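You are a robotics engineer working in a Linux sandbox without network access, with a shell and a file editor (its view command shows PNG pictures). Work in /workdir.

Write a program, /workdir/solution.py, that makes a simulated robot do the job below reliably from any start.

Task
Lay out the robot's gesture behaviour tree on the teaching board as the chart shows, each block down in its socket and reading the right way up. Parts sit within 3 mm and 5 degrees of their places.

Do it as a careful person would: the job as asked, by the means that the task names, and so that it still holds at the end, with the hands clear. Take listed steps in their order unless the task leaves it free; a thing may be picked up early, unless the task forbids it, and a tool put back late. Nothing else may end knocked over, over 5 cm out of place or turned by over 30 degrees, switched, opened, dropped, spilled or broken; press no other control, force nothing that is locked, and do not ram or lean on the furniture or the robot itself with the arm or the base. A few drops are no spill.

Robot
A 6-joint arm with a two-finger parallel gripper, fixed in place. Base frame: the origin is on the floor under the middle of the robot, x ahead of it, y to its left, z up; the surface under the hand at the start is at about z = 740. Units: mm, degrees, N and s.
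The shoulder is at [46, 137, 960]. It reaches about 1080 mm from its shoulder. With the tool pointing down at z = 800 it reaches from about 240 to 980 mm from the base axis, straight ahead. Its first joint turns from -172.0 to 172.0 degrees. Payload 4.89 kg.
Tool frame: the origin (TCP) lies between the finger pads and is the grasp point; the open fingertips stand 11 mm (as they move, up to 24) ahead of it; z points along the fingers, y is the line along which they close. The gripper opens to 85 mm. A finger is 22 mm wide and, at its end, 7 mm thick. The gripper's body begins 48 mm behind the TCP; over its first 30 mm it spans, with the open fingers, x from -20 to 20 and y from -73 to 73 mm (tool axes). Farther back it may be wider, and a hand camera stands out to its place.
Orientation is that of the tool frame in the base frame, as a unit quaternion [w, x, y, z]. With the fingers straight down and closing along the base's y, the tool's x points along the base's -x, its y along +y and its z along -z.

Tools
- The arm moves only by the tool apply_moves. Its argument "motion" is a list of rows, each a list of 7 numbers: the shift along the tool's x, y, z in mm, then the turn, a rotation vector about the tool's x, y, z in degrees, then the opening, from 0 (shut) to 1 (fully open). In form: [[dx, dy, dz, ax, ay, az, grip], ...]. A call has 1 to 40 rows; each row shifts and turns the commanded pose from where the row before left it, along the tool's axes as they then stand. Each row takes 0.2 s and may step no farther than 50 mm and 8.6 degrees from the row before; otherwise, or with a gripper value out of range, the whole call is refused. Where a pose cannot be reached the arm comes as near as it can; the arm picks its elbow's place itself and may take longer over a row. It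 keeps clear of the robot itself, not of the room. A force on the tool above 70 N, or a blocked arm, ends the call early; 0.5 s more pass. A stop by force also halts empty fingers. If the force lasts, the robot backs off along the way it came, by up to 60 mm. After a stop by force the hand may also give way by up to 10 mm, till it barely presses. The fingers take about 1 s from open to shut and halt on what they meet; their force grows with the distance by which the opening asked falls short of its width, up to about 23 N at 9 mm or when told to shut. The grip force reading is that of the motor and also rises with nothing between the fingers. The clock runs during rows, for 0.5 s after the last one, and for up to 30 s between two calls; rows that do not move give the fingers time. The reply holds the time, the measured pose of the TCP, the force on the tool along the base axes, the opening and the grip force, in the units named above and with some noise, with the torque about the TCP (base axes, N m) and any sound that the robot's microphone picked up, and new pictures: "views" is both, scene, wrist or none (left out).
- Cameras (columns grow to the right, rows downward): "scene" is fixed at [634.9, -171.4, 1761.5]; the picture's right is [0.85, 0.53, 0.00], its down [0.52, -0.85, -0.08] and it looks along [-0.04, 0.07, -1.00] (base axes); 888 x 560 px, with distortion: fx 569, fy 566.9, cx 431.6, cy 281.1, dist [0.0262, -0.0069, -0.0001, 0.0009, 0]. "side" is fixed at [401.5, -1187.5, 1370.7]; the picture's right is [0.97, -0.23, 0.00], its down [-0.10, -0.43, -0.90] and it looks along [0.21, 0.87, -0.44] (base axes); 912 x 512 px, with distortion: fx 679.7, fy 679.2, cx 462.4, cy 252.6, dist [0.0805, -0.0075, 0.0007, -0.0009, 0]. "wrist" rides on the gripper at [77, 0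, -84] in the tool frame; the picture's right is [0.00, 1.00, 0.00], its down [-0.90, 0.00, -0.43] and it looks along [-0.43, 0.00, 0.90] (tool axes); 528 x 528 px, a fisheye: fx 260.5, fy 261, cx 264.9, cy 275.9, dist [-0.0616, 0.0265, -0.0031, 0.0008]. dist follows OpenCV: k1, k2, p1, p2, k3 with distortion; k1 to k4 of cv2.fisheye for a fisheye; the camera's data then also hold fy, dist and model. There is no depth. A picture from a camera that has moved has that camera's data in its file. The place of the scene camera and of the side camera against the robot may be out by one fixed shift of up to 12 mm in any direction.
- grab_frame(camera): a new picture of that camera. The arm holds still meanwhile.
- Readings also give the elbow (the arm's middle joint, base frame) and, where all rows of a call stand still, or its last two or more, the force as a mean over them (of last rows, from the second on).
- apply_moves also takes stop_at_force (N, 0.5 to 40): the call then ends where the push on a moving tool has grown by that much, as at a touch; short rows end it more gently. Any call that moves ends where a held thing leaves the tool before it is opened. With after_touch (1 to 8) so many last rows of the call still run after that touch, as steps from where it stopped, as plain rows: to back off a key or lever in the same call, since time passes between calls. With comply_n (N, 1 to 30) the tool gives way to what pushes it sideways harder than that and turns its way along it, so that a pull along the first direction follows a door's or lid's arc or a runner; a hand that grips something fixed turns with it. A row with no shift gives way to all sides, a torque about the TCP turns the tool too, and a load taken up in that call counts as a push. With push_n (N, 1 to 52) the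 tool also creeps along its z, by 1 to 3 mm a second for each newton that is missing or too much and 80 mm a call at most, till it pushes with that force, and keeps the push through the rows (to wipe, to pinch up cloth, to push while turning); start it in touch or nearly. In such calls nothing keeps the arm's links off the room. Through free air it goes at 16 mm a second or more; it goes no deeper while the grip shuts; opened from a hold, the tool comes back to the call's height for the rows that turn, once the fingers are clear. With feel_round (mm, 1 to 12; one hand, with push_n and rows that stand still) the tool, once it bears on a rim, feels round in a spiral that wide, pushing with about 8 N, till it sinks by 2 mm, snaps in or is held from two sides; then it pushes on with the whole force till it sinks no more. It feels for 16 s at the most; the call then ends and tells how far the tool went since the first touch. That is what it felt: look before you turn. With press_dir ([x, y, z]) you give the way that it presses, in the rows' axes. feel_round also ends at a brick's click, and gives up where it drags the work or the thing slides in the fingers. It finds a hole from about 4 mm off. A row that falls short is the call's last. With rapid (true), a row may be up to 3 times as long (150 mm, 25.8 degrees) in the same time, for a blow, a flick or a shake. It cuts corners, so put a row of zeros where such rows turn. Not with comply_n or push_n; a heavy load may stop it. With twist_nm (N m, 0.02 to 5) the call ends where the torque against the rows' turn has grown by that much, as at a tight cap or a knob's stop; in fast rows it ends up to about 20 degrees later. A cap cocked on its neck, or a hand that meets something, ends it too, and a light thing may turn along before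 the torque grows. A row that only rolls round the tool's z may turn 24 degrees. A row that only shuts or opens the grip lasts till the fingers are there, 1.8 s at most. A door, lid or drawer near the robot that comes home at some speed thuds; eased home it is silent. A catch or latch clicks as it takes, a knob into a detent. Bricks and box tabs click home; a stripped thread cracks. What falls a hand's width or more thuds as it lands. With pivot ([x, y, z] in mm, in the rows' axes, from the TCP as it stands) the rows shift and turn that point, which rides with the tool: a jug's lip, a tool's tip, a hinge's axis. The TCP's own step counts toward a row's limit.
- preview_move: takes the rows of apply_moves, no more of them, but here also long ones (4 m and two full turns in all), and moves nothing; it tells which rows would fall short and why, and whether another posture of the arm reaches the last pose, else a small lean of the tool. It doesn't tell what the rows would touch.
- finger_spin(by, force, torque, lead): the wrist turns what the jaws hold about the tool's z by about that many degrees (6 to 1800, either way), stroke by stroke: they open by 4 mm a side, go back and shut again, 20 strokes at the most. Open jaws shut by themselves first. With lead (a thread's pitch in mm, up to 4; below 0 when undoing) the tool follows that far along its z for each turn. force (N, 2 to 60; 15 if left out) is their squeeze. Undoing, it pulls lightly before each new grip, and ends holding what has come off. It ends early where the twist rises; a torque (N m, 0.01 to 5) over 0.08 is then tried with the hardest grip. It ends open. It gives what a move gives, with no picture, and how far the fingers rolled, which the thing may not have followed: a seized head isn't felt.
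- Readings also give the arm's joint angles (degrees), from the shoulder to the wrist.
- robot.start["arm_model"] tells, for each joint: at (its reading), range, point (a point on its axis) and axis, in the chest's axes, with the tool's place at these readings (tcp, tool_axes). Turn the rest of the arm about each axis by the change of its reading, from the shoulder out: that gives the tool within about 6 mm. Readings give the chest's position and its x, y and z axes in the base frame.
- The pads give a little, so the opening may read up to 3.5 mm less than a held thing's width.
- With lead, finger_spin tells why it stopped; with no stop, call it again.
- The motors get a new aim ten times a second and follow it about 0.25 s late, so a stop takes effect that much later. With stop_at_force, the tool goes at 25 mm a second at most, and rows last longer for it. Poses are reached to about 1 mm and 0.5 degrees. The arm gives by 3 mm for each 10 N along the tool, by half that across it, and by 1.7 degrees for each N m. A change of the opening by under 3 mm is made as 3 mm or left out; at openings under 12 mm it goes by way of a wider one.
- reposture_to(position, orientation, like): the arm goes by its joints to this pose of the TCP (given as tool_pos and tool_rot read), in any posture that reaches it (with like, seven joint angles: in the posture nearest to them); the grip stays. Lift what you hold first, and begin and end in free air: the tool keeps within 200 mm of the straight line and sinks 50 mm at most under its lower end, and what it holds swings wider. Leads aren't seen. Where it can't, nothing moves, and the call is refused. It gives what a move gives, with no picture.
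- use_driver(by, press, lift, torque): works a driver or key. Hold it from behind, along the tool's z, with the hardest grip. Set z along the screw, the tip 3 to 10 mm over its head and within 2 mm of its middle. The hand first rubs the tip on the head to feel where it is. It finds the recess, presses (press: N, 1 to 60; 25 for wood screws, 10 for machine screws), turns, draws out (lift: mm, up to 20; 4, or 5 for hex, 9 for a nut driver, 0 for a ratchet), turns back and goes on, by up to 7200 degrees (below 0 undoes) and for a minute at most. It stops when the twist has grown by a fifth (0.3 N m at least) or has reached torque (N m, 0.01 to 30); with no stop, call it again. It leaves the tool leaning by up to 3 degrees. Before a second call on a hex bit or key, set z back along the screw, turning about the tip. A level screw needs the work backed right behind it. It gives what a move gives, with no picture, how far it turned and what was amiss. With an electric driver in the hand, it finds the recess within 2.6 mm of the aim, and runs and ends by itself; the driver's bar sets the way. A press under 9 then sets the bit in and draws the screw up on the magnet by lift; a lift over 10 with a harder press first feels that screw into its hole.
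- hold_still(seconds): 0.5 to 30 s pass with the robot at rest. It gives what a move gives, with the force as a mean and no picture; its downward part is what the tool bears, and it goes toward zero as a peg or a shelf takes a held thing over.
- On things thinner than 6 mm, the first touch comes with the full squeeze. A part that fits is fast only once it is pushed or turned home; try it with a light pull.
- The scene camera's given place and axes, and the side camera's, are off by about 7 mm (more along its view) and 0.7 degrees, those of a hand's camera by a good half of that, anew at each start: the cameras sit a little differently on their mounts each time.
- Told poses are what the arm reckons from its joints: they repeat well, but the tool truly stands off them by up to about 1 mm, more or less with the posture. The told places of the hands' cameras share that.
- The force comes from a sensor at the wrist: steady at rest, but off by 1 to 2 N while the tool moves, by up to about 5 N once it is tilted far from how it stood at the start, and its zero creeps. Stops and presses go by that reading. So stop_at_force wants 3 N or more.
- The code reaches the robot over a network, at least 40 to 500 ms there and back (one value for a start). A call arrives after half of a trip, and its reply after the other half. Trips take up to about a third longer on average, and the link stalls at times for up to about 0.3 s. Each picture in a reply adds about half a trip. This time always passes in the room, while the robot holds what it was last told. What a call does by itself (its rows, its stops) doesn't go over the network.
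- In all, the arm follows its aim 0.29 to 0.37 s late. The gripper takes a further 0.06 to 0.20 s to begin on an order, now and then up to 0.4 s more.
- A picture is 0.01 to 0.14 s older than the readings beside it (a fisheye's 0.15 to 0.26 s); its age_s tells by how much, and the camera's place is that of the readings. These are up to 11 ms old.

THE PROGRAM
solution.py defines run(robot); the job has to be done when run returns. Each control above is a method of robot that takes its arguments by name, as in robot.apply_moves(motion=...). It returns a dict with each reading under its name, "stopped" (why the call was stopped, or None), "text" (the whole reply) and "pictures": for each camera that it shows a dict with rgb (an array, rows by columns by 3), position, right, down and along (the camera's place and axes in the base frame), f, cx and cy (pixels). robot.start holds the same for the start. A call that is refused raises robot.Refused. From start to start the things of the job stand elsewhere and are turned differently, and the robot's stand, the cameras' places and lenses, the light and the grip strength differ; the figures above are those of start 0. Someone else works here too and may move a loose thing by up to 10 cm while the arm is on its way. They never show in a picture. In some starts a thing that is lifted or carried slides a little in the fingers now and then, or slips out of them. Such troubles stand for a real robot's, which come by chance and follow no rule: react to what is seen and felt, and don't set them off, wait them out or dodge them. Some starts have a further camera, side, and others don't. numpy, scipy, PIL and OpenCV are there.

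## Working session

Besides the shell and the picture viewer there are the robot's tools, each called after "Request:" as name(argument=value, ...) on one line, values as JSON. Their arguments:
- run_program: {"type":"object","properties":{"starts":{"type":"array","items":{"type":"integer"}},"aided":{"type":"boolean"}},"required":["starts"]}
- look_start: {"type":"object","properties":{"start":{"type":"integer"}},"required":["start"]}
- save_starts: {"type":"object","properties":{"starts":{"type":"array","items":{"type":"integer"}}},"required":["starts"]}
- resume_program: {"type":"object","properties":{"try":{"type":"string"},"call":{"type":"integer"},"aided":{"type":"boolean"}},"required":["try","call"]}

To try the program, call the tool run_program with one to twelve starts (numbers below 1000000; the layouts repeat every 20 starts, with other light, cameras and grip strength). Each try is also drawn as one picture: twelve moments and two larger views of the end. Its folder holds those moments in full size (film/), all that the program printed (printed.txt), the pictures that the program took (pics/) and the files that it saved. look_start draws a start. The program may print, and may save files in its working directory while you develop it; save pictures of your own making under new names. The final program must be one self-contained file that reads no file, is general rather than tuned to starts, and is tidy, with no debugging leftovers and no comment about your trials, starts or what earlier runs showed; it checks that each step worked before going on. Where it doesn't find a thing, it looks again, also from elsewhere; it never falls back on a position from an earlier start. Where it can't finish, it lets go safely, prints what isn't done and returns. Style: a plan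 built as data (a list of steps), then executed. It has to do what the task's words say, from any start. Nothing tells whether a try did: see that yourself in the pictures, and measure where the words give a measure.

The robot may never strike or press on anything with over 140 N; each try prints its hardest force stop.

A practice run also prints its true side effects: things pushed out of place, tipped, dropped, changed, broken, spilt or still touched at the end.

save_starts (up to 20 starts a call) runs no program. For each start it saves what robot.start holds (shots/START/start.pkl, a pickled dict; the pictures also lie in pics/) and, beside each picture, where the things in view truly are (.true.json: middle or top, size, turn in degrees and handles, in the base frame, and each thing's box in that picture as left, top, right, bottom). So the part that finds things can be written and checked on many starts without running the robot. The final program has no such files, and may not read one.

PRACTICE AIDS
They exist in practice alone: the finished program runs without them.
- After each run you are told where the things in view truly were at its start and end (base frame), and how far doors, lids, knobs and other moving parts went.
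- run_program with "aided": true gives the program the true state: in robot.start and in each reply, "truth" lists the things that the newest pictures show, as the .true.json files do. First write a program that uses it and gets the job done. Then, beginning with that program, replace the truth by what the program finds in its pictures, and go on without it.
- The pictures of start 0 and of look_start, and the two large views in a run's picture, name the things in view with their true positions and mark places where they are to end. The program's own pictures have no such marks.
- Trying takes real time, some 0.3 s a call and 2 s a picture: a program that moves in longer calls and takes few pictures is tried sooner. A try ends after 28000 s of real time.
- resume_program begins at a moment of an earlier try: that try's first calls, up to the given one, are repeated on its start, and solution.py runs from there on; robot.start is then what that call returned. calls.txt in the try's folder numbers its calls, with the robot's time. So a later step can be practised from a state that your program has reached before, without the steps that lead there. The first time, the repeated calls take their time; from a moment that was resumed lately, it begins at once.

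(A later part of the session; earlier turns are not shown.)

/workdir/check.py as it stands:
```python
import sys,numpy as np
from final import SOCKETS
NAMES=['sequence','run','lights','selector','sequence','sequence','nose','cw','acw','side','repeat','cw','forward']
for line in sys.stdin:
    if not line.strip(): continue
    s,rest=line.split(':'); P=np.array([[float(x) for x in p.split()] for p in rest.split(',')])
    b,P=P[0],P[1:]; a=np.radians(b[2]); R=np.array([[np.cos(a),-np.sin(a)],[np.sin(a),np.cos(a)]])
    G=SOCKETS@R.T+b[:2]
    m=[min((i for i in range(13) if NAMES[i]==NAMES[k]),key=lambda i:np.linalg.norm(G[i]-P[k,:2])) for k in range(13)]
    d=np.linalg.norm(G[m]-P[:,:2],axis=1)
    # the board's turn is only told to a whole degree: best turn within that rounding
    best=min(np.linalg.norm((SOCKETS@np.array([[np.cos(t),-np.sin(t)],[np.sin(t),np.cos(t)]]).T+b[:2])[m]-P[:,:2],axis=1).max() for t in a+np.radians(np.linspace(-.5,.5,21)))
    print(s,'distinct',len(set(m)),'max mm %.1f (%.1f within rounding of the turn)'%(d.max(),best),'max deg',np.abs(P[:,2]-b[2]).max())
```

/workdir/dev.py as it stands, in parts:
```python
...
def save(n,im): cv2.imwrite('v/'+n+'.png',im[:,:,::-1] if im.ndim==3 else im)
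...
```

Request:
run_program(starts=[210410,223771,236052,249333,251914,267295,273576,286857,294198,309539])

```text
start 210410: the program ran to its end; ended at 548 s after 234 calls; force stops 0; side effects: none; picture: runs/034_start210410/film.png
truly, at the start (base frame, mm): teaching board middle [622.0, 26.0, 749.0], turned -89.0 degrees; sequence block middle [513.0, 300.0, 753.0], turned -89.0 degrees; run condition block middle [568.0, 300.0, 753.0], turned -88.0 degrees; lights block middle [623.0, 300.0, 753.0], turned -87.0 degrees; selector block middle [513.0, -292.0, 753.0], turned -87.0 degrees; sequence block middle [623.0, 372.0, 753.0], turned -95.0 degrees; sequence block middle [678.0, 300.0, 753.0], turned -90.0 degrees; nose-up condition block middle [568.0, -292.0, 753.0], turned -89.0 degrees; clockwise block middle [623.0, -292.0, 753.0], turned -94.0 degrees; anticlockwise block middle [568.0, -220.0, 753.0], turned -89.0 degrees; side condition block middle [513.0, -220.0, 753.0], turned -92.0 degrees; repeat block middle [568.0, 372.0, 753.0], turned -94.0 degrees; clockwise block middle [678.0, 372.0, 753.0], turned -86.0 degrees; forward block middle [623.0, -220.0, 753.0], turned -93.0 degrees; node tray middle [595.0, 336.0, 746.0], turned -90.0 degrees; white jack plug middle [482.0, 461.0, 746.0], turned -90.0 degrees
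truly, at the end (base frame, mm): teaching board middle [621.0, 26.0, 749.0], turned -90.0 degrees; sequence block middle [621.0, 105.0, 763.0], turned -89.0 degrees; run condition block middle [666.0, 166.0, 763.0], turned -90.0 degrees; lights block middle [666.0, 96.0, 763.0], turned -90.0 degrees; selector block middle [667.0, 6.0, 763.0], turned -90.0 degrees; sequence block middle [622.0, -64.0, 763.0], turned -89.0 degrees; sequence block middle [711.0, 67.0, 763.0], turned -89.0 degrees; nose-up condition block middle [575.0, 171.0, 763.0], turned -90.0 degrees; clockwise block middle [576.0, 105.0, 763.0], turned -89.0 degrees; anticlockwise block middle [576.0, 40.0, 763.0], turned -90.0 degrees; side condition block middle [577.0, -30.0, 763.0], turned -89.0 degrees; repeat block middle [578.0, -94.0, 763.0], turned -89.0 degrees; clockwise block middle [532.0, -55.0, 763.0], turned -89.0 degrees; forward block middle [532.0, -120.0, 763.0], turned -89.0 degrees; tree chart middle [850.0, 40.0, 873.0], turned -90.0 degrees; stop block middle [678.0, -220.0, 753.0], turned -94.0 degrees
fill socket 3: stopped in row 4: the held thing left the tool; the commanded pose is now the measured one
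fill socket 3: stopped in row 6: the held thing left the tool; the commanded pose is now the measured one
fill socket 3: the block has to be set down and gripped anew
All blocks are in their sockets.

start 223771: the program ran to its end; ended at 469 s after 193 calls; force stops 0; side effects: none; picture: runs/034_start223771/film.png
truly, at the start (base frame, mm): teaching board middle [686.0, -111.0, 749.0], turned -90.0 degrees; sequence block middle [613.0, 150.0, 753.0], turned -89.0 degrees; run condition block middle [668.0, 150.0, 753.0], turned -88.0 degrees; lights block middle [723.0, 150.0, 753.0], turned -87.0 degrees; selector block middle [613.0, -442.0, 753.0], turned -87.0 degrees; sequence block middle [723.0, 222.0, 753.0], turned -95.0 degrees; sequence block middle [778.0, 150.0, 753.0], turned -90.0 degrees; nose-up condition block middle [668.0, -442.0, 753.0], turned -89.0 degrees; clockwise block middle [723.0, -442.0, 753.0], turned -93.0 degrees; anticlockwise block middle [668.0, -370.0, 753.0], turned -89.0 degrees; side condition block middle [613.0, -370.0, 753.0], turned -92.0 degrees; repeat block middle [668.0, 222.0, 753.0], turned -94.0 degrees; clockwise block middle [778.0, 222.0, 753.0], turned -85.0 degrees; forward block middle [723.0, -370.0, 753.0], turned -93.0 degrees; node tray middle [695.0, 186.0, 746.0], turned -90.0 degrees; white jack plug middle [582.0, 311.0, 746.0], turned -90.0 degrees
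truly, at the end (base frame, mm): teaching board middle [686.0, -111.0, 749.0], turned -90.0 degrees; sequence block middle [777.0, -72.0, 763.0], turned -90.0 degrees; run condition block middle [732.0, 28.0, 763.0], turned -90.0 degrees; lights block middle [732.0, -42.0, 763.0], turned -91.0 degrees; selector block middle [731.0, -132.0, 763.0], turned -90.0 degrees; sequence block middle [685.0, -201.0, 763.0], turned -90.0 degrees; sequence block middle [687.0, -31.0, 763.0], turned -90.0 degrees; nose-up condition block middle [642.0, 34.0, 763.0], turned -90.0 degrees; clockwise block middle [641.0, -31.0, 763.0], turned -91.0 degrees; anticlockwise block middle [641.0, -96.0, 763.0], turned -90.0 degrees; side condition block middle [641.0, -166.0, 763.0], turned -91.0 degrees; repeat block middle [640.0, -231.0, 763.0], turned -90.0 degrees; clockwise block middle [596.0, -191.0, 763.0], turned -91.0 degrees; forward block middle [595.0, -256.0, 763.0], turned -91.0 degrees; tree chart middle [954.0, -81.0, 873.0], turned -87.0 degrees; block tray middle [695.0, -406.0, 746.0], turned -90.0 degrees
All blocks are in their sockets.

start 236052: the program ran to its end; ended at 469 s after 206 calls; force stops 0; side effects: none; picture: runs/034_start236052/film.png
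truly, at the start (base frame, mm): teaching board middle [624.0, -62.0, 749.0], turned -87.0 degrees; sequence block middle [563.0, 200.0, 753.0], turned -89.0 degrees; run condition block middle [618.0, 200.0, 753.0], turned -88.0 degrees; lights block middle [673.0, 200.0, 753.0], turned -87.0 degrees; selector block middle [563.0, -392.0, 753.0], turned -87.0 degrees; sequence block middle [673.0, 272.0, 753.0], turned -95.0 degrees; sequence block middle [728.0, 200.0, 753.0], turned -90.0 degrees; nose-up condition block middle [618.0, -392.0, 753.0], turned -89.0 degrees; clockwise block middle [673.0, -392.0, 753.0], turned -94.0 degrees; anticlockwise block middle [618.0, -320.0, 753.0], turned -89.0 degrees; side condition block middle [563.0, -320.0, 753.0], turned -92.0 degrees; repeat block middle [618.0, 272.0, 753.0], turned -94.0 degrees; clockwise block middle [728.0, 272.0, 753.0], turned -86.0 degrees; forward block middle [673.0, -320.0, 753.0], turned -93.0 degrees; blue jack plug middle [532.0, 421.0, 746.0], turned -90.0 degrees; yellow jack plug middle [532.0, 391.0, 746.0], turned -90.0 degrees
truly, at the end (base frame, mm): teaching board middle [623.0, -63.0, 749.0], turned -87.0 degrees; sequence block middle [619.0, 17.0, 763.0], turned -87.0 degrees; run condition block middle [661.0, 79.0, 763.0], turned -87.0 degrees; lights block middle [665.0, 9.0, 763.0], turned -87.0 degrees; selector block middle [670.0, -80.0, 763.0], turned -87.0 degrees; sequence block middle [629.0, -153.0, 763.0], turned -87.0 degrees; sequence block middle [711.0, -18.0, 763.0], turned -87.0 degrees; nose-up condition block middle [571.0, 79.0, 763.0], turned -87.0 degrees; clockwise block middle [538.0, -148.0, 763.0], turned -87.0 degrees; anticlockwise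 block middle [578.0, -51.0, 763.0], turned -87.0 degrees; side condition block middle [582.0, -121.0, 763.0], turned -87.0 degrees; repeat block middle [585.0, -186.0, 763.0], turned -87.0 degrees; clockwise block middle [574.0, 14.0, 763.0], turned -87.0 degrees; forward block middle [541.0, -213.0, 763.0], turned -87.0 degrees; block tray middle [645.0, -356.0, 746.0], turned -90.0 degrees; stop block middle [728.0, -320.0, 753.0], turned -94.0 degrees
fill socket 9: a finger met something on the way down
fill socket 9: the block is no longer where it was
All blocks are in their sockets.

start 249333: the program ran to its end; ended at 464 s after 196 calls; force stops 0; side effects: none; picture: runs/034_start249333/film.png
truly, at the start (base frame, mm): teaching board middle [622.0, -101.0, 749.0], turned -91.0 degrees; sequence block middle [552.0, 152.0, 753.0], turned -91.0 degrees; run condition block middle [607.0, 150.0, 753.0], turned -90.0 degrees; lights block middle [662.0, 149.0, 753.0], turned -89.0 degrees; selector block middle [563.0, -442.0, 753.0], turned -87.0 degrees; sequence block middle [664.0, 221.0, 753.0], turned -97.0 degrees; sequence block middle [717.0, 147.0, 753.0], turned -92.0 degrees; nose-up condition block middle [618.0, -442.0, 753.0], turned -89.0 degrees; clockwise block middle [673.0, -442.0, 753.0], turned -93.0 degrees; anticlockwise block middle [618.0, -370.0, 753.0], turned -89.0 degrees; side condition block middle [563.0, -370.0, 753.0], turned -92.0 degrees; repeat block middle [609.0, 222.0, 753.0], turned -95.0 degrees; clockwise block middle [719.0, 219.0, 753.0], turned -87.0 degrees; forward block middle [673.0, -370.0, 753.0], turned -93.0 degrees; node tray middle [635.0, 185.0, 746.0], turned -92.0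 degrees; white patch lead middle [685.0, 310.0, 743.0]
truly, at the end (base frame, mm): teaching board middle [622.0, -101.0, 749.0], turned -91.0 degrees; sequence block middle [623.0, -21.0, 763.0], turned -91.0 degrees; run condition block middle [670.0, 39.0, 763.0], turned -91.0 degrees; lights block middle [668.0, -31.0, 763.0], turned -91.0 degrees; selector block middle [666.0, -122.0, 763.0], turned -91.0 degrees; sequence block middle [620.0, -190.0, 763.0], turned -91.0 degrees; sequence block middle [713.0, -62.0, 763.0], turned -91.0 degrees; nose-up condition block middle [580.0, 45.0, 763.0], turned -91.0 degrees; clockwise block middle [530.0, -179.0, 763.0], turned -91.0 degrees; anticlockwise block middle [577.0, -85.0, 763.0], turned -91.0 degrees; side condition block middle [575.0, -155.0, 763.0], turned -91.0 degrees; repeat block middle [575.0, -220.0, 763.0], turned -91.0 degrees; clockwise block middle [578.0, -20.0, 763.0], turned -91.0 degrees; forward block middle [529.0, -244.0, 763.0], turned -91.0 degrees; node tray middle [635.0, 185.0, 746.0], turned -92.0 degrees; block tray middle [645.0, -406.0, 746.0], turned -90.0 degrees
All blocks are in their sockets.

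start 251914: the program ran to its end; ended at 625 s after 267 calls; force stops 0; side effects: none; picture: runs/034_start251914/film.png
truly, at the start (base frame, mm): teaching board middle [595.0, -167.0, 749.0], turned -87.0 degrees; sequence block middle [551.0, 102.0, 753.0], turned -91.0 degrees; run condition block middle [606.0, 100.0, 753.0], turned -90.0 degrees; lights block middle [661.0, 99.0, 753.0], turned -88.0 degrees; selector block middle [563.0, -492.0, 753.0], turned -87.0 degrees; sequence block middle [663.0, 171.0, 753.0], turned -97.0 degrees; sequence block middle [716.0, 98.0, 753.0], turned -91.0 degrees; nose-up condition block middle [618.0, -492.0, 753.0], turned -89.0 degrees; clockwise block middle [673.0, -492.0, 753.0], turned -94.0 degrees; anticlockwise block middle [618.0, -420.0, 753.0], turned -89.0 degrees; side condition block middle [563.0, -420.0, 753.0], turned -92.0 degrees; repeat block middle [608.0, 172.0, 753.0], turned -95.0 degrees; clockwise block middle [718.0, 170.0, 753.0], turned -87.0 degrees; forward block middle [673.0, -420.0, 753.0], turned -93.0 degrees; block tray middle [645.0, -456.0, 746.0], turned -90.0 degrees; red jack plug middle [532.0, -581.0, 746.0], turned -90.0 degrees
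truly, at the end (base frame, mm): teaching board middle [595.0, -167.0, 749.0], turned -87.0 degrees; sequence block middle [592.0, -88.0, 763.0], turned -87.0 degrees; run condition block middle [634.0, -25.0, 763.0], turned -88.0 degrees; lights block middle [637.0, -95.0, 763.0], turned -87.0 degrees; selector block middle [641.0, -185.0, 763.0], turned -87.0 degrees; sequence block middle [599.0, -257.0, 763.0], turned -88.0 degrees; sequence block middle [684.0, -123.0, 763.0], turned -87.0 degrees; nose-up condition block middle [544.0, -25.0, 763.0], turned -87.0 degrees; clockwise block middle [547.0, -90.0, 763.0], turned -87.0 degrees; anticlockwise block middle [550.0, -154.0, 763.0], turned -87.0 degrees; side condition block middle [553.0, -225.0, 763.0], turned -87.0 degrees; repeat block middle [556.0, -290.0, 763.0], turned -87.0 degrees; clockwise block middle [509.0, -251.0, 763.0], turned -87.0 degrees; forward block middle [512.0, -316.0, 763.0], turned -87.0 degrees; block tray middle [645.0, -456.0, 746.0], turned -90.0 degrees; stop block middle [728.0, -420.0, 753.0], turned -94.0 degrees
fill socket 4: stopped in row 11: the held thing left the tool; the commanded pose is now the measured one
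fill socket 4: the block is no longer where it was
fill socket 5: stopped in row 4: the held thing left the tool; the commanded pose is now the measured one
fill socket 7: the fingers shut to 0 mm, not 40
fill socket 7: stopped in row 10: the held thing left the tool; the commanded pose is now the measured one
fill socket 7: stopped in row 6: the held thing left the tool; the commanded pose is now the measured one
All blocks are in their sockets.

start 267295: the program ran to its end; ended at 477 s after 193 calls; force stops 0; side effects: none; picture: runs/034_start267295/film.png
truly, at the start (base frame, mm): teaching board middle [656.0, -103.0, 749.0], turned -86.0 degrees; sequence block middle [563.0, 150.0, 753.0], turned -89.0 degrees; run condition block middle [618.0, 150.0, 753.0], turned -88.0 degrees; lights block middle [673.0, 150.0, 753.0], turned -87.0 degrees; selector block middle [554.0, -440.0, 753.0], turned -89.0 degrees; sequence block middle [673.0, 222.0, 753.0], turned -95.0 degrees; sequence block middle [728.0, 150.0, 753.0], turned -90.0 degrees; nose-up condition block middle [609.0, -442.0, 753.0], turned -91.0 degrees; clockwise block middle [664.0, -444.0, 753.0], turned -96.0 degrees; anticlockwise block middle [611.0, -370.0, 753.0], turned -91.0 degrees; side condition block middle [557.0, -368.0, 753.0], turned -94.0 degrees; repeat block middle [618.0, 222.0, 753.0], turned -94.0 degrees; clockwise block middle [728.0, 222.0, 753.0], turned -85.0 degrees; forward block middle [666.0, -372.0, 753.0], turned -95.0 degrees; block tray middle [637.0, -407.0, 746.0], turned -92.0 degrees; stop block middle [721.0, -374.0, 753.0], turned -96.0 degrees
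truly, at the end (base frame, mm): teaching board middle [656.0, -103.0, 749.0], turned -86.0 degrees; sequence block middle [650.0, -23.0, 763.0], turned -86.0 degrees; run condition block middle [691.0, 40.0, 763.0], turned -86.0 degrees; lights block middle [695.0, -29.0, 763.0], turned -86.0 degrees; selector block middle [703.0, -120.0, 763.0], turned -86.0 degrees; sequence block middle [663.0, -192.0, 763.0], turned -86.0 degrees; sequence block middle [743.0, -56.0, 763.0], turned -85.0 degrees; nose-up condition block middle [601.0, 39.0, 763.0], turned -86.0 degrees; clockwise block middle [572.0, -189.0, 763.0], turned -86.0 degrees; anticlockwise block middle [610.0, -91.0, 763.0], turned -86.0 degrees; side condition block middle [615.0, -161.0, 763.0], turned -86.0 degrees; repeat block middle [620.0, -225.0, 763.0], turned -86.0 degrees; clockwise block middle [606.0, -26.0, 763.0], turned -86.0 degrees; forward block middle [577.0, -253.0, 763.0], turned -86.0 degrees; tree chart middle [900.0, -110.0, 873.0], turned -90.0 degrees; stop block middle [721.0, -374.0, 753.0], turned -96.0 degrees
fill socket 12: the block is no longer where it was
All blocks are in their sockets.

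start 273576: the program ran to its end; ended at 609 s after 256 calls; force stops 0; side effects: none; picture: runs/034_start273576/film.png
truly, at the start (base frame, mm): teaching board middle [647.0, -158.0, 749.0], turned -91.0 degrees; sequence block middle [563.0, 100.0, 753.0], turned -89.0 degrees; run condition block middle [618.0, 100.0, 753.0], turned -88.0 degrees; lights block middle [673.0, 100.0, 753.0], turned -87.0 degrees; selector block middle [559.0, -492.0, 753.0], turned -85.0 degrees; sequence block middle [673.0, 172.0, 753.0], turned -95.0 degrees; sequence block middle [728.0, 100.0, 753.0], turned -90.0 degrees; nose-up condition block middle [614.0, -491.0, 753.0], turned -87.0 degrees; clockwise block middle [669.0, -489.0, 753.0], turned -92.0 degrees; anticlockwise block middle [612.0, -419.0, 753.0], turned -87.0 degrees; side condition block middle [558.0, -420.0, 753.0], turned -90.0 degrees; repeat block middle [618.0, 172.0, 753.0], turned -94.0 degrees; clockwise block middle [728.0, 172.0, 753.0], turned -85.0 degrees; forward block middle [667.0, -417.0, 753.0], turned -92.0 degrees; node tray middle [645.0, 136.0, 746.0], turned -90.0 degrees; white patch lead middle [685.0, 260.0, 743.0]
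truly, at the end (base frame, mm): teaching board middle [647.0, -158.0, 749.0], turned -91.0 degrees; sequence block middle [649.0, -78.0, 763.0], turned -91.0 degrees; run condition block middle [695.0, -19.0, 763.0], turned -91.0 degrees; lights block middle [693.0, -89.0, 763.0], turned -91.0 degrees; selector block middle [692.0, -179.0, 763.0], turned -91.0 degrees; sequence block middle [646.0, -248.0, 763.0], turned -91.0 degrees; sequence block middle [738.0, -119.0, 763.0], turned -91.0 degrees; nose-up condition block middle [605.0, -12.0, 763.0], turned -91.0 degrees; clockwise block middle [604.0, -77.0, 763.0], turned -91.0 degrees; anticlockwise block middle [602.0, -142.0, 763.0], turned -91.0 degrees; side condition block middle [601.0, -212.0, 763.0], turned -91.0 degrees; repeat block middle [600.0, -277.0, 763.0], turned -91.0 degrees; clockwise block middle [556.0, -236.0, 763.0], turned -91.0 degrees; forward block middle [554.0, -301.0, 763.0], turned -91.0 degrees; tree chart middle [892.0, -124.0, 873.0], turned -90.0 degrees; stop block middle [722.0, -416.0, 753.0], turned -93.0 degrees
fill socket 1: a finger met something on the way down
fill socket 1: the block is no longer where it was
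fill socket 6: stopped in row 14: the held thing left the tool; the commanded pose is now the measured one
fill socket 6: the block is no longer where it was
fill socket 6: the block has to be set down and gripped anew
All blocks are in their sockets.

start 286857: the program ran to its end; ended at 463 s after 196 calls; force stops 0; side effects: none; picture: runs/034_start286857/film.png
truly, at the start (base frame, mm): teaching board middle [544.0, -121.0, 749.0], turned -93.0 degrees; sequence block middle [513.0, 150.0, 753.0], turned -89.0 degrees; run condition block middle [568.0, 150.0, 753.0], turned -88.0 degrees; lights block middle [623.0, 150.0, 753.0], turned -87.0 degrees; selector block middle [513.0, -442.0, 753.0], turned -87.0 degrees; sequence block middle [623.0, 222.0, 753.0], turned -95.0 degrees; sequence block middle [678.0, 150.0, 753.0], turned -90.0 degrees; nose-up condition block middle [568.0, -442.0, 753.0], turned -89.0 degrees; clockwise block middle [623.0, -442.0, 753.0], turned -94.0 degrees; anticlockwise block middle [568.0, -370.0, 753.0], turned -89.0 degrees; side condition block middle [513.0, -370.0, 753.0], turned -92.0 degrees; repeat block middle [568.0, 222.0, 753.0], turned -94.0 degrees; clockwise block middle [678.0, 222.0, 753.0], turned -86.0 degrees; forward block middle [623.0, -370.0, 753.0], turned -93.0 degrees; yellow jack plug middle [482.0, 341.0, 746.0], turned -90.0 degrees; white jack plug middle [482.0, 311.0, 746.0], turned -90.0 degrees
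truly, at the end (base frame, mm): teaching board middle [544.0, -121.0, 749.0], turned -93.0 degrees; sequence block middle [636.0, -86.0, 763.0], turned -93.0 degrees; run condition block middle [596.0, 17.0, 763.0], turned -93.0 degrees; lights block middle [592.0, -54.0, 763.0], turned -93.0 degrees; selector block middle [587.0, -143.0, 763.0], turned -93.0 degrees; sequence block middle [540.0, -211.0, 763.0], turned -93.0 degrees; sequence block middle [548.0, -41.0, 763.0], turned -93.0 degrees; nose-up condition block middle [506.0, 25.0, 763.0], turned -93.0 degrees; clockwise block middle [503.0, -39.0, 763.0], turned -93.0 degrees; anticlockwise block middle [500.0, -104.0, 763.0], turned -93.0 degrees; side condition block middle [496.0, -174.0, 763.0], turned -93.0 degrees; repeat block middle [493.0, -239.0, 763.0], turned -93.0 degrees; clockwise block middle [450.0, -197.0, 763.0], turned -93.0 degrees; forward block middle [447.0, -262.0, 763.0], turned -93.0 degrees; block tray middle [595.0, -406.0, 746.0], turned -90.0 degrees; stop block middle [678.0, -370.0, 753.0], turned -94.0 degrees
All blocks are in their sockets.

start 294198: the program ran to its end; ended at 436 s after 190 calls; force stops 0; side effects: none; picture: runs/034_start294198/film.png
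truly, at the start (base frame, mm): teaching board middle [580.0, -267.0, 749.0], turned -89.0 degrees; sequence block middle [513.0, 0.0, 753.0], turned -89.0 degrees; run condition block middle [568.0, 0.0, 753.0], turned -88.0 degrees; lights block middle [623.0, 0.0, 753.0], turned -87.0 degrees; selector block middle [513.0, -592.0, 753.0], turned -87.0 degrees; sequence block middle [623.0, 72.0, 753.0], turned -95.0 degrees; sequence block middle [678.0, 0.0, 753.0], turned -90.0 degrees; nose-up condition block middle [568.0, -592.0, 753.0], turned -89.0 degrees; clockwise block middle [623.0, -592.0, 753.0], turned -93.0 degrees; anticlockwise block middle [568.0, -520.0, 753.0], turned -89.0 degrees; side condition block middle [513.0, -520.0, 753.0], turned -92.0 degrees; repeat block middle [568.0, 72.0, 753.0], turned -94.0 degrees; clockwise block middle [678.0, 72.0, 753.0], turned -85.0 degrees; forward block middle [623.0, -520.0, 753.0], turned -93.0 degrees; node tray middle [595.0, 36.0, 746.0], turned -90.0 degrees; white jack plug middle [482.0, 161.0, 746.0], turned -90.0 degrees
truly, at the end (base frame, mm): teaching board middle [580.0, -267.0, 749.0], turned -89.0 degrees; sequence block middle [579.0, -187.0, 763.0], turned -89.0 degrees; run condition block middle [623.0, -127.0, 763.0], turned -89.0 degrees; lights block middle [624.0, -197.0, 763.0], turned -89.0 degrees; selector block middle [626.0, -287.0, 763.0], turned -89.0 degrees; sequence block middle [581.0, -357.0, 763.0], turned -89.0 degrees; sequence block middle [669.0, -226.0, 763.0], turned -89.0 degrees; nose-up condition block middle [533.0, -123.0, 763.0], turned -89.0 degrees; clockwise block middle [534.0, -188.0, 763.0], turned -89.0 degrees; anticlockwise block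 middle [535.0, -253.0, 763.0], turned -89.0 degrees; side condition block middle [535.0, -323.0, 763.0], turned -89.0 degrees; repeat block middle [537.0, -388.0, 763.0], turned -90.0 degrees; clockwise block middle [491.0, -348.0, 763.0], turned -89.0 degrees; forward block middle [492.0, -413.0, 763.0], turned -89.0 degrees; block tray middle [595.0, -556.0, 746.0], turned -90.0 degrees; stop block middle [678.0, -520.0, 753.0], turned -94.0 degrees
All blocks are in their sockets.

start 309539: the program ran to its end; ended at 510 s after 202 calls; force stops 0; side effects: none; picture: runs/034_start309539/film.png
truly, at the start (base frame, mm): teaching board middle [601.0, -113.0, 749.0], turned -88.0 degrees; sequence block middle [563.0, 156.0, 753.0], turned -93.0 degrees; run condition block middle [618.0, 153.0, 753.0], turned -92.0 degrees; lights block middle [672.0, 150.0, 753.0], turned -90.0 degrees; selector block middle [563.0, -442.0, 753.0], turned -87.0 degrees; sequence block middle [677.0, 222.0, 753.0], turned -99.0 degrees; sequence block middle [727.0, 146.0, 753.0], turned -93.0 degrees; nose-up condition block middle [618.0, -442.0, 753.0], turned -89.0 degrees; clockwise block middle [673.0, -442.0, 753.0], turned -94.0 degrees; anticlockwise block middle [618.0, -370.0, 753.0], turned -89.0 degrees; side condition block middle [563.0, -370.0, 753.0], turned -92.0 degrees; repeat block middle [622.0, 225.0, 753.0], turned -97.0 degrees; clockwise block middle [732.0, 218.0, 753.0], turned -89.0 degrees; forward block middle [673.0, -370.0, 753.0], turned -93.0 degrees; white jack plug middle [532.0, 311.0, 746.0], turned -90.0 degrees; yellow jack plug middle [532.0, 341.0, 746.0], turned -90.0 degrees
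truly, at the end (base frame, mm): teaching board middle [601.0, -113.0, 749.0], turned -88.0 degrees; sequence block middle [598.0, -33.0, 763.0], turned -87.0 degrees; run condition block middle [640.0, 29.0, 763.0], turned -87.0 degrees; lights block middle [643.0, -41.0, 763.0], turned -88.0 degrees; selector block middle [647.0, -131.0, 763.0], turned -87.0 degrees; sequence block middle [604.0, -203.0, 763.0], turned -87.0 degrees; sequence block middle [689.0, -70.0, 763.0], turned -87.0 degrees; nose-up condition block middle [549.0, 30.0, 763.0], turned -87.0 degrees; clockwise block middle [552.0, -35.0, 763.0], turned -88.0 degrees; anticlockwise block middle [555.0, -100.0, 763.0], turned -87.0 degrees; side condition block middle [558.0, -170.0, 763.0], turned -87.0 degrees; repeat block middle [560.0, -235.0, 763.0], turned -88.0 degrees; clockwise block middle [514.0, -197.0, 763.0], turned -88.0 degrees; forward block middle [516.0, -262.0, 763.0], turned -87.0 degrees; block tray middle [645.0, -406.0, 746.0], turned -90.0 degrees; stop block middle [728.0, -370.0, 753.0], turned -94.0 degrees
fill socket 5: the fingers shut to 0 mm, not 40
All blocks are in their sockets.
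```

```bash
cd /workdir && python3 check.py <<'E'
210410: 621 26 -90, 621 105 -89, 666 166 -90, 666 96 -90, 667 6 -90, 622 -64 -89, 711 67 -89, 575 171 -90, 576 105 -89, 576 40 -90, 577 -30 -89, 578 -94 -89, 532 -55 -89, 532 -120 -89
223771: 686 -111 -90, 777 -72 -90, 732 28 -90, 732 -42 -91, 731 -132 -90, 685 -201 -90, 687 -31 -90, 642 34 -90, 641 -31 -91, 641 -96 -90, 641 -166 -91, 640 -231 -90, 596 -191 -91, 595 -256 -91
236052: 623 -63 -87, 619 17 -87, 661 79 -87, 665 9 -87, 670 -80 -87, 629 -153 -87, 711 -18 -87, 571 79 -87, 538 -148 -87, 578 -51 -87, 582 -121 -87, 585 -186 -87, 574 14 -87, 541 -213 -87
249333: 622 -101 -91, 623 -21 -91, 670 39 -91, 668 -31 -91, 666 -122 -91, 620 -190 -91, 713 -62 -91, 580 45 -91, 530 -179 -91, 577 -85 -91, 575 -155 -91, 575 -220 -91, 578 -20 -91, 529 -244 -91
251914: 595 -167 -87, 592 -88 -87, 634 -25 -88, 637 -95 -87, 641 -185 -87, 599 -257 -88, 684 -123 -87, 544 -25 -87, 547 -90 -87, 550 -154 -87, 553 -225 -87, 556 -290 -87, 509 -251 -87, 512 -316 -87
267295: 656 -103 -86, 650 -23 -86, 691 40 -86, 695 -29 -86, 703 -120 -86, 663 -192 -86, 743 -56 -85, 601 39 -86, 572 -189 -86, 610 -91 -86, 615 -161 -86, 620 -225 -86, 606 -26 -86, 577 -253 -86
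273576: 647 -158 -91, 649 -78 -91, 695 -19 -91, 693 -89 -91, 692 -179 -91, 646 -248 -91, 738 -119 -91, 605 -12 -91, 604 -77 -91, 602 -142 -91, 601 -212 -91, 600 -277 -91, 556 -236 -91, 554 -301 -91
286857: 544 -121 -93, 636 -86 -93, 596 17 -93, 592 -54 -93, 587 -143 -93, 540 -211 -93, 548 -41 -93, 506 25 -93, 503 -39 -93, 500 -104 -93, 496 -174 -93, 493 -239 -93, 450 -197 -93, 447 -262 -93
294198: 580 -267 -89, 579 -187 -89, 623 -127 -89, 624 -197 -89, 626 -287 -89, 581 -357 -89, 669 -226 -89, 533 -123 -89, 534 -188 -89, 535 -253 -89, 535 -323 -89, 537 -388 -90, 491 -348 -89, 492 -413 -89
309539: 601 -113 -88, 598 -33 -87, 640 29 -87, 643 -41 -88, 647 -131 -87, 604 -203 -87, 689 -70 -87, 549 30 -87, 552 -35 -88, 555 -100 -87, 558 -170 -87, 560 -235 -88, 514 -197 -88, 516 -262 -87
E
for d in runs/033_* runs/034_*; do echo "== $d"; cat $d/printed.txt; done; cmp solution.py final.py && echo same
```

```text
210410 distinct 13 max mm 2.0 (1.2 within rounding of the turn) max deg 1.0
223771 distinct 13 max mm 1.4 (0.9 within rounding of the turn) max deg 1.0
236052 distinct 13 max mm 1.3 (1.1 within rounding of the turn) max deg 0.0
249333 distinct 13 max mm 1.1 (1.0 within rounding of the turn) max deg 0.0
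251914 distinct 13 max mm 1.6 (1.2 within rounding of the turn) max deg 1.0
267295 distinct 13 max mm 1.4 (1.2 within rounding of the turn) max deg 1.0
273576 distinct 13 max mm 0.7 (0.7 within rounding of the turn) max deg 0.0
286857 distinct 13 max mm 1.3 (1.0 within rounding of the turn) max deg 0.0
294198 distinct 13 max mm 1.0 (0.9 within rounding of the turn) max deg 1.0
309539 distinct 13 max mm 2.0 (1.1 within rounding of the turn) max deg 1.0
== runs/033_start104188
fill socket 2: a finger met something on the way down
fill socket 2: the block is no longer where it was
fill socket 2: the block has to be set down and gripped anew
All blocks are in their sockets.
== runs/033_start119509
fill socket 3: the fingers shut to 0 mm, not 40
All blocks are in their sockets.
== runs/033_start20400
All blocks are in their sockets.
== runs/033_start31741
fill socket 2: the fingers shut to 0 mm, not 40
All blocks are in their sockets.
== runs/033_start45062
All blocks are in their sockets.
== runs/033_start58383
All blocks are in their sockets.
== runs/033_start61904
All blocks are in their sockets.
== runs/033_start77225
All blocks are in their sockets.
== runs/033_start83546
All blocks are in their sockets.
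== runs/033_start96867
All blocks are in their sockets.
== runs/034_start210410
fill socket 3: stopped in row 4: the held thing left the tool; the commanded pose is now the measured one
fill socket 3: stopped in row 6: the held thing left the tool; the commanded pose is now the measured one
fill socket 3: the block has to be set down and gripped anew
All blocks are in their sockets.
== runs/034_start223771
All blocks are in their sockets.
== runs/034_start236052
fill socket 9: a finger met something on the way down
fill socket 9: the block is no longer where it was
All blocks are in their sockets.
== runs/034_start249333
All blocks are in their sockets.
== runs/034_start251914
fill socket 4: stopped in row 11: the held thing left the tool; the commanded pose is now the measured one
fill socket 4: the block is no longer where it was
fill socket 5: stopped in row 4: the held thing left the tool; the commanded pose is now the measured one
fill socket 7: the fingers shut to 0 mm, not 40
fill socket 7: stopped in row 10: the held thing left the tool; the commanded pose is now the measured one
fill socket 7: stopped in row 6: the held thing left the tool; the commanded pose is now the measured one
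All blocks are in their sockets.
== runs/034_start267295
fill socket 12: the block is no longer where it was
All blocks are in their sockets.
== runs/034_start273576
fill socket 1: a finger met something on the way down
fill socket 1: the block is no longer where it was
fill socket 6: stopped in row 14: the held thing left the tool; the commanded pose is now the measured one
fill socket 6: the block is no longer where it was
fill socket 6: the block has to be set down and gripped anew
All blocks are in their sockets.
== runs/034_start286857
All blocks are in their sockets.
== runs/034_start294198
All blocks are in their sockets.
== runs/034_start309539
fill socket 5: the fingers shut to 0 mm, not 40
All blocks are in their sockets.
same
```

View /workdir/runs/034_start251914/film.png

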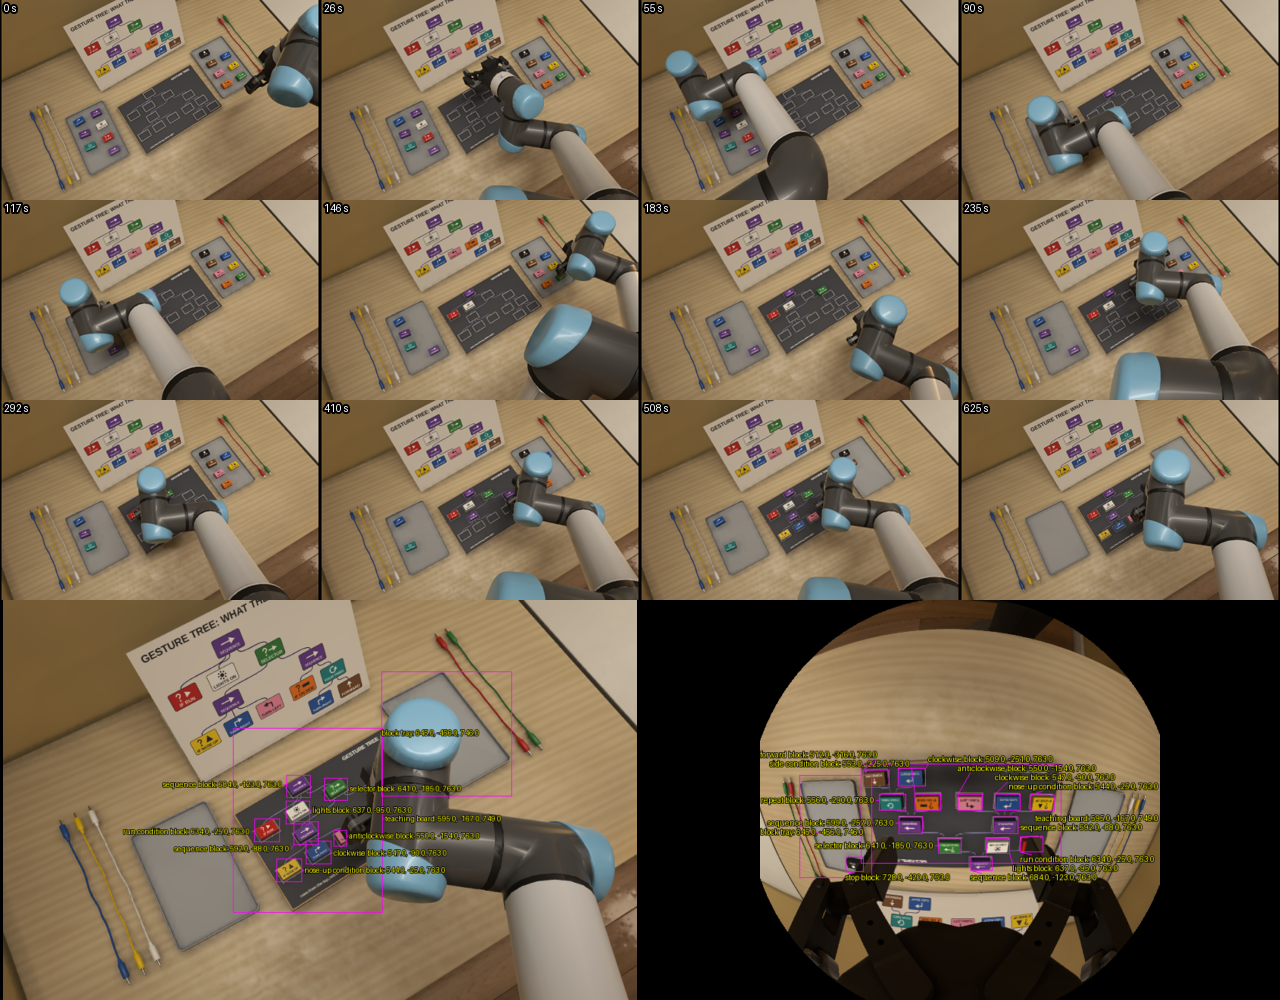

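```bash
cd /workdir && python3 - <<'E'
import glob
from PIL import Image, ImageDraw
ds=sorted(glob.glob('runs/033_*'))
W,H=520,260
M=Image.new('RGB',(W*3,H*4))
for i,d in enumerate(ds):
    p=sorted(glob.glob(d+'/pics/*wrist*.png'))[-1]
    im=Image.open(p).convert('RGB'); w,h=im.size
    im=im.crop((int(w*.15),int(h*.36),int(w*.85),int(h*.71))).rotate(180).resize((W,H),Image.LANCZOS)
    ImageDraw.Draw(im).text((4,4),d[5:],fill=(255,255,0))
    M.paste(im,((i%3)*W,(i//3)*H))
M.save('v/end033.png')
E
```

```text
(no output)
```

View /workdir/v/end033.png

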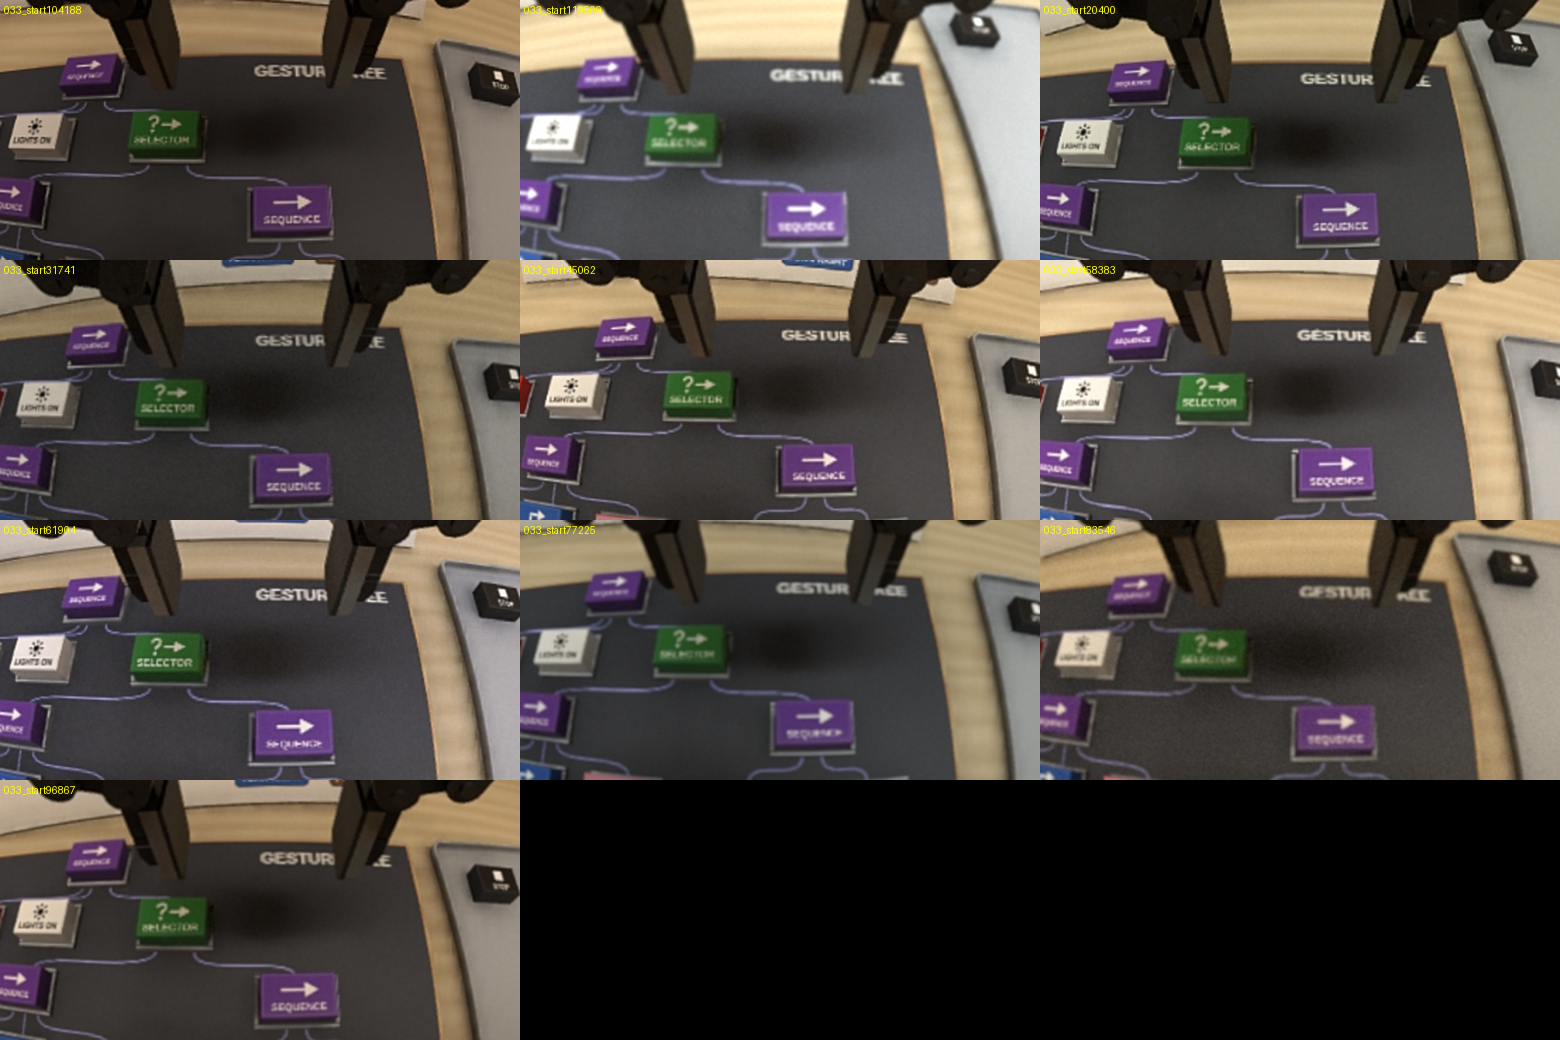

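```bash
cd /workdir && python3 - <<'E'
import glob
from PIL import Image, ImageDraw
ds=sorted(glob.glob('runs/033_*'))
W,H=600,270
M=Image.new('RGB',(W*3,H*4))
for i,d in enumerate(ds):
    im=Image.open(d+'/film.png').convert('RGB').crop((810,745,1110,880)).rotate(180).resize((W,H),Image.LANCZOS)
    ImageDraw.Draw(im).text((4,4),d[5:],fill=(255,255,255))
    M.paste(im,((i%3)*W,(i//3)*H))
M.save('v/end033.png')
E
```

```text
(no output)
```

View /workdir/v/end033.png

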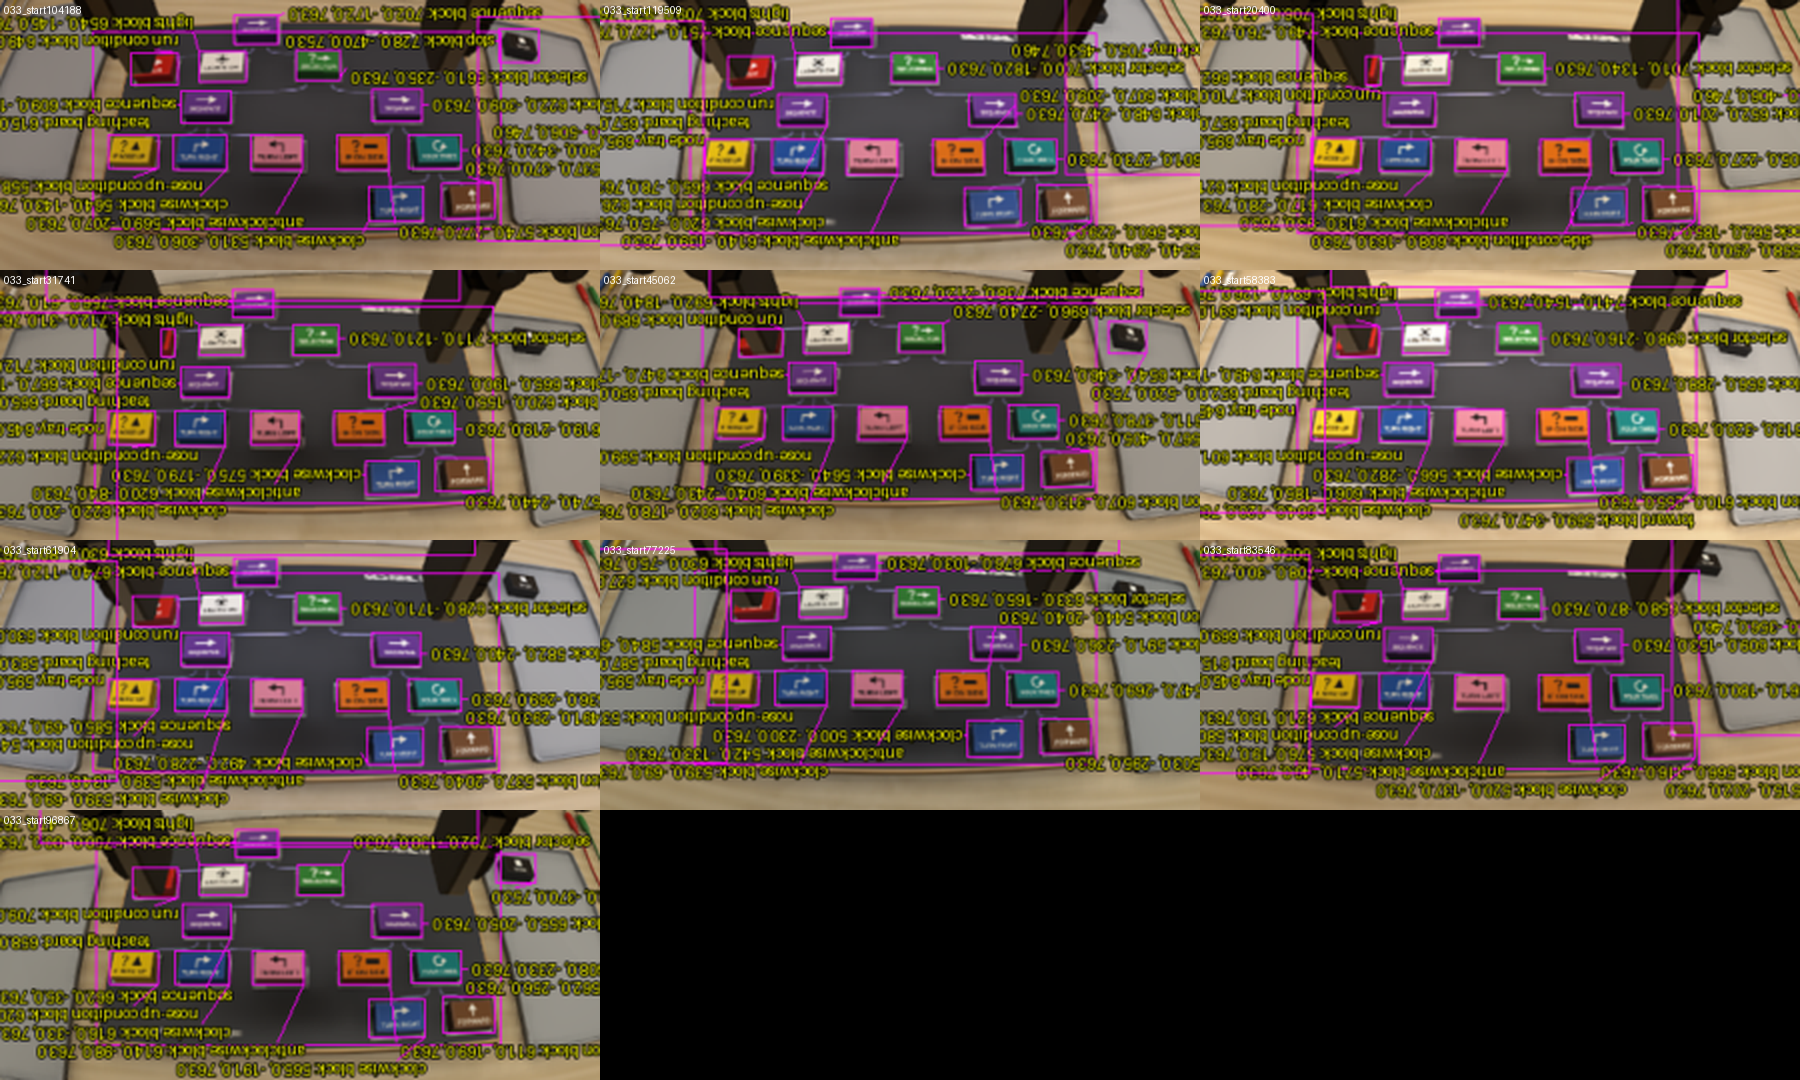

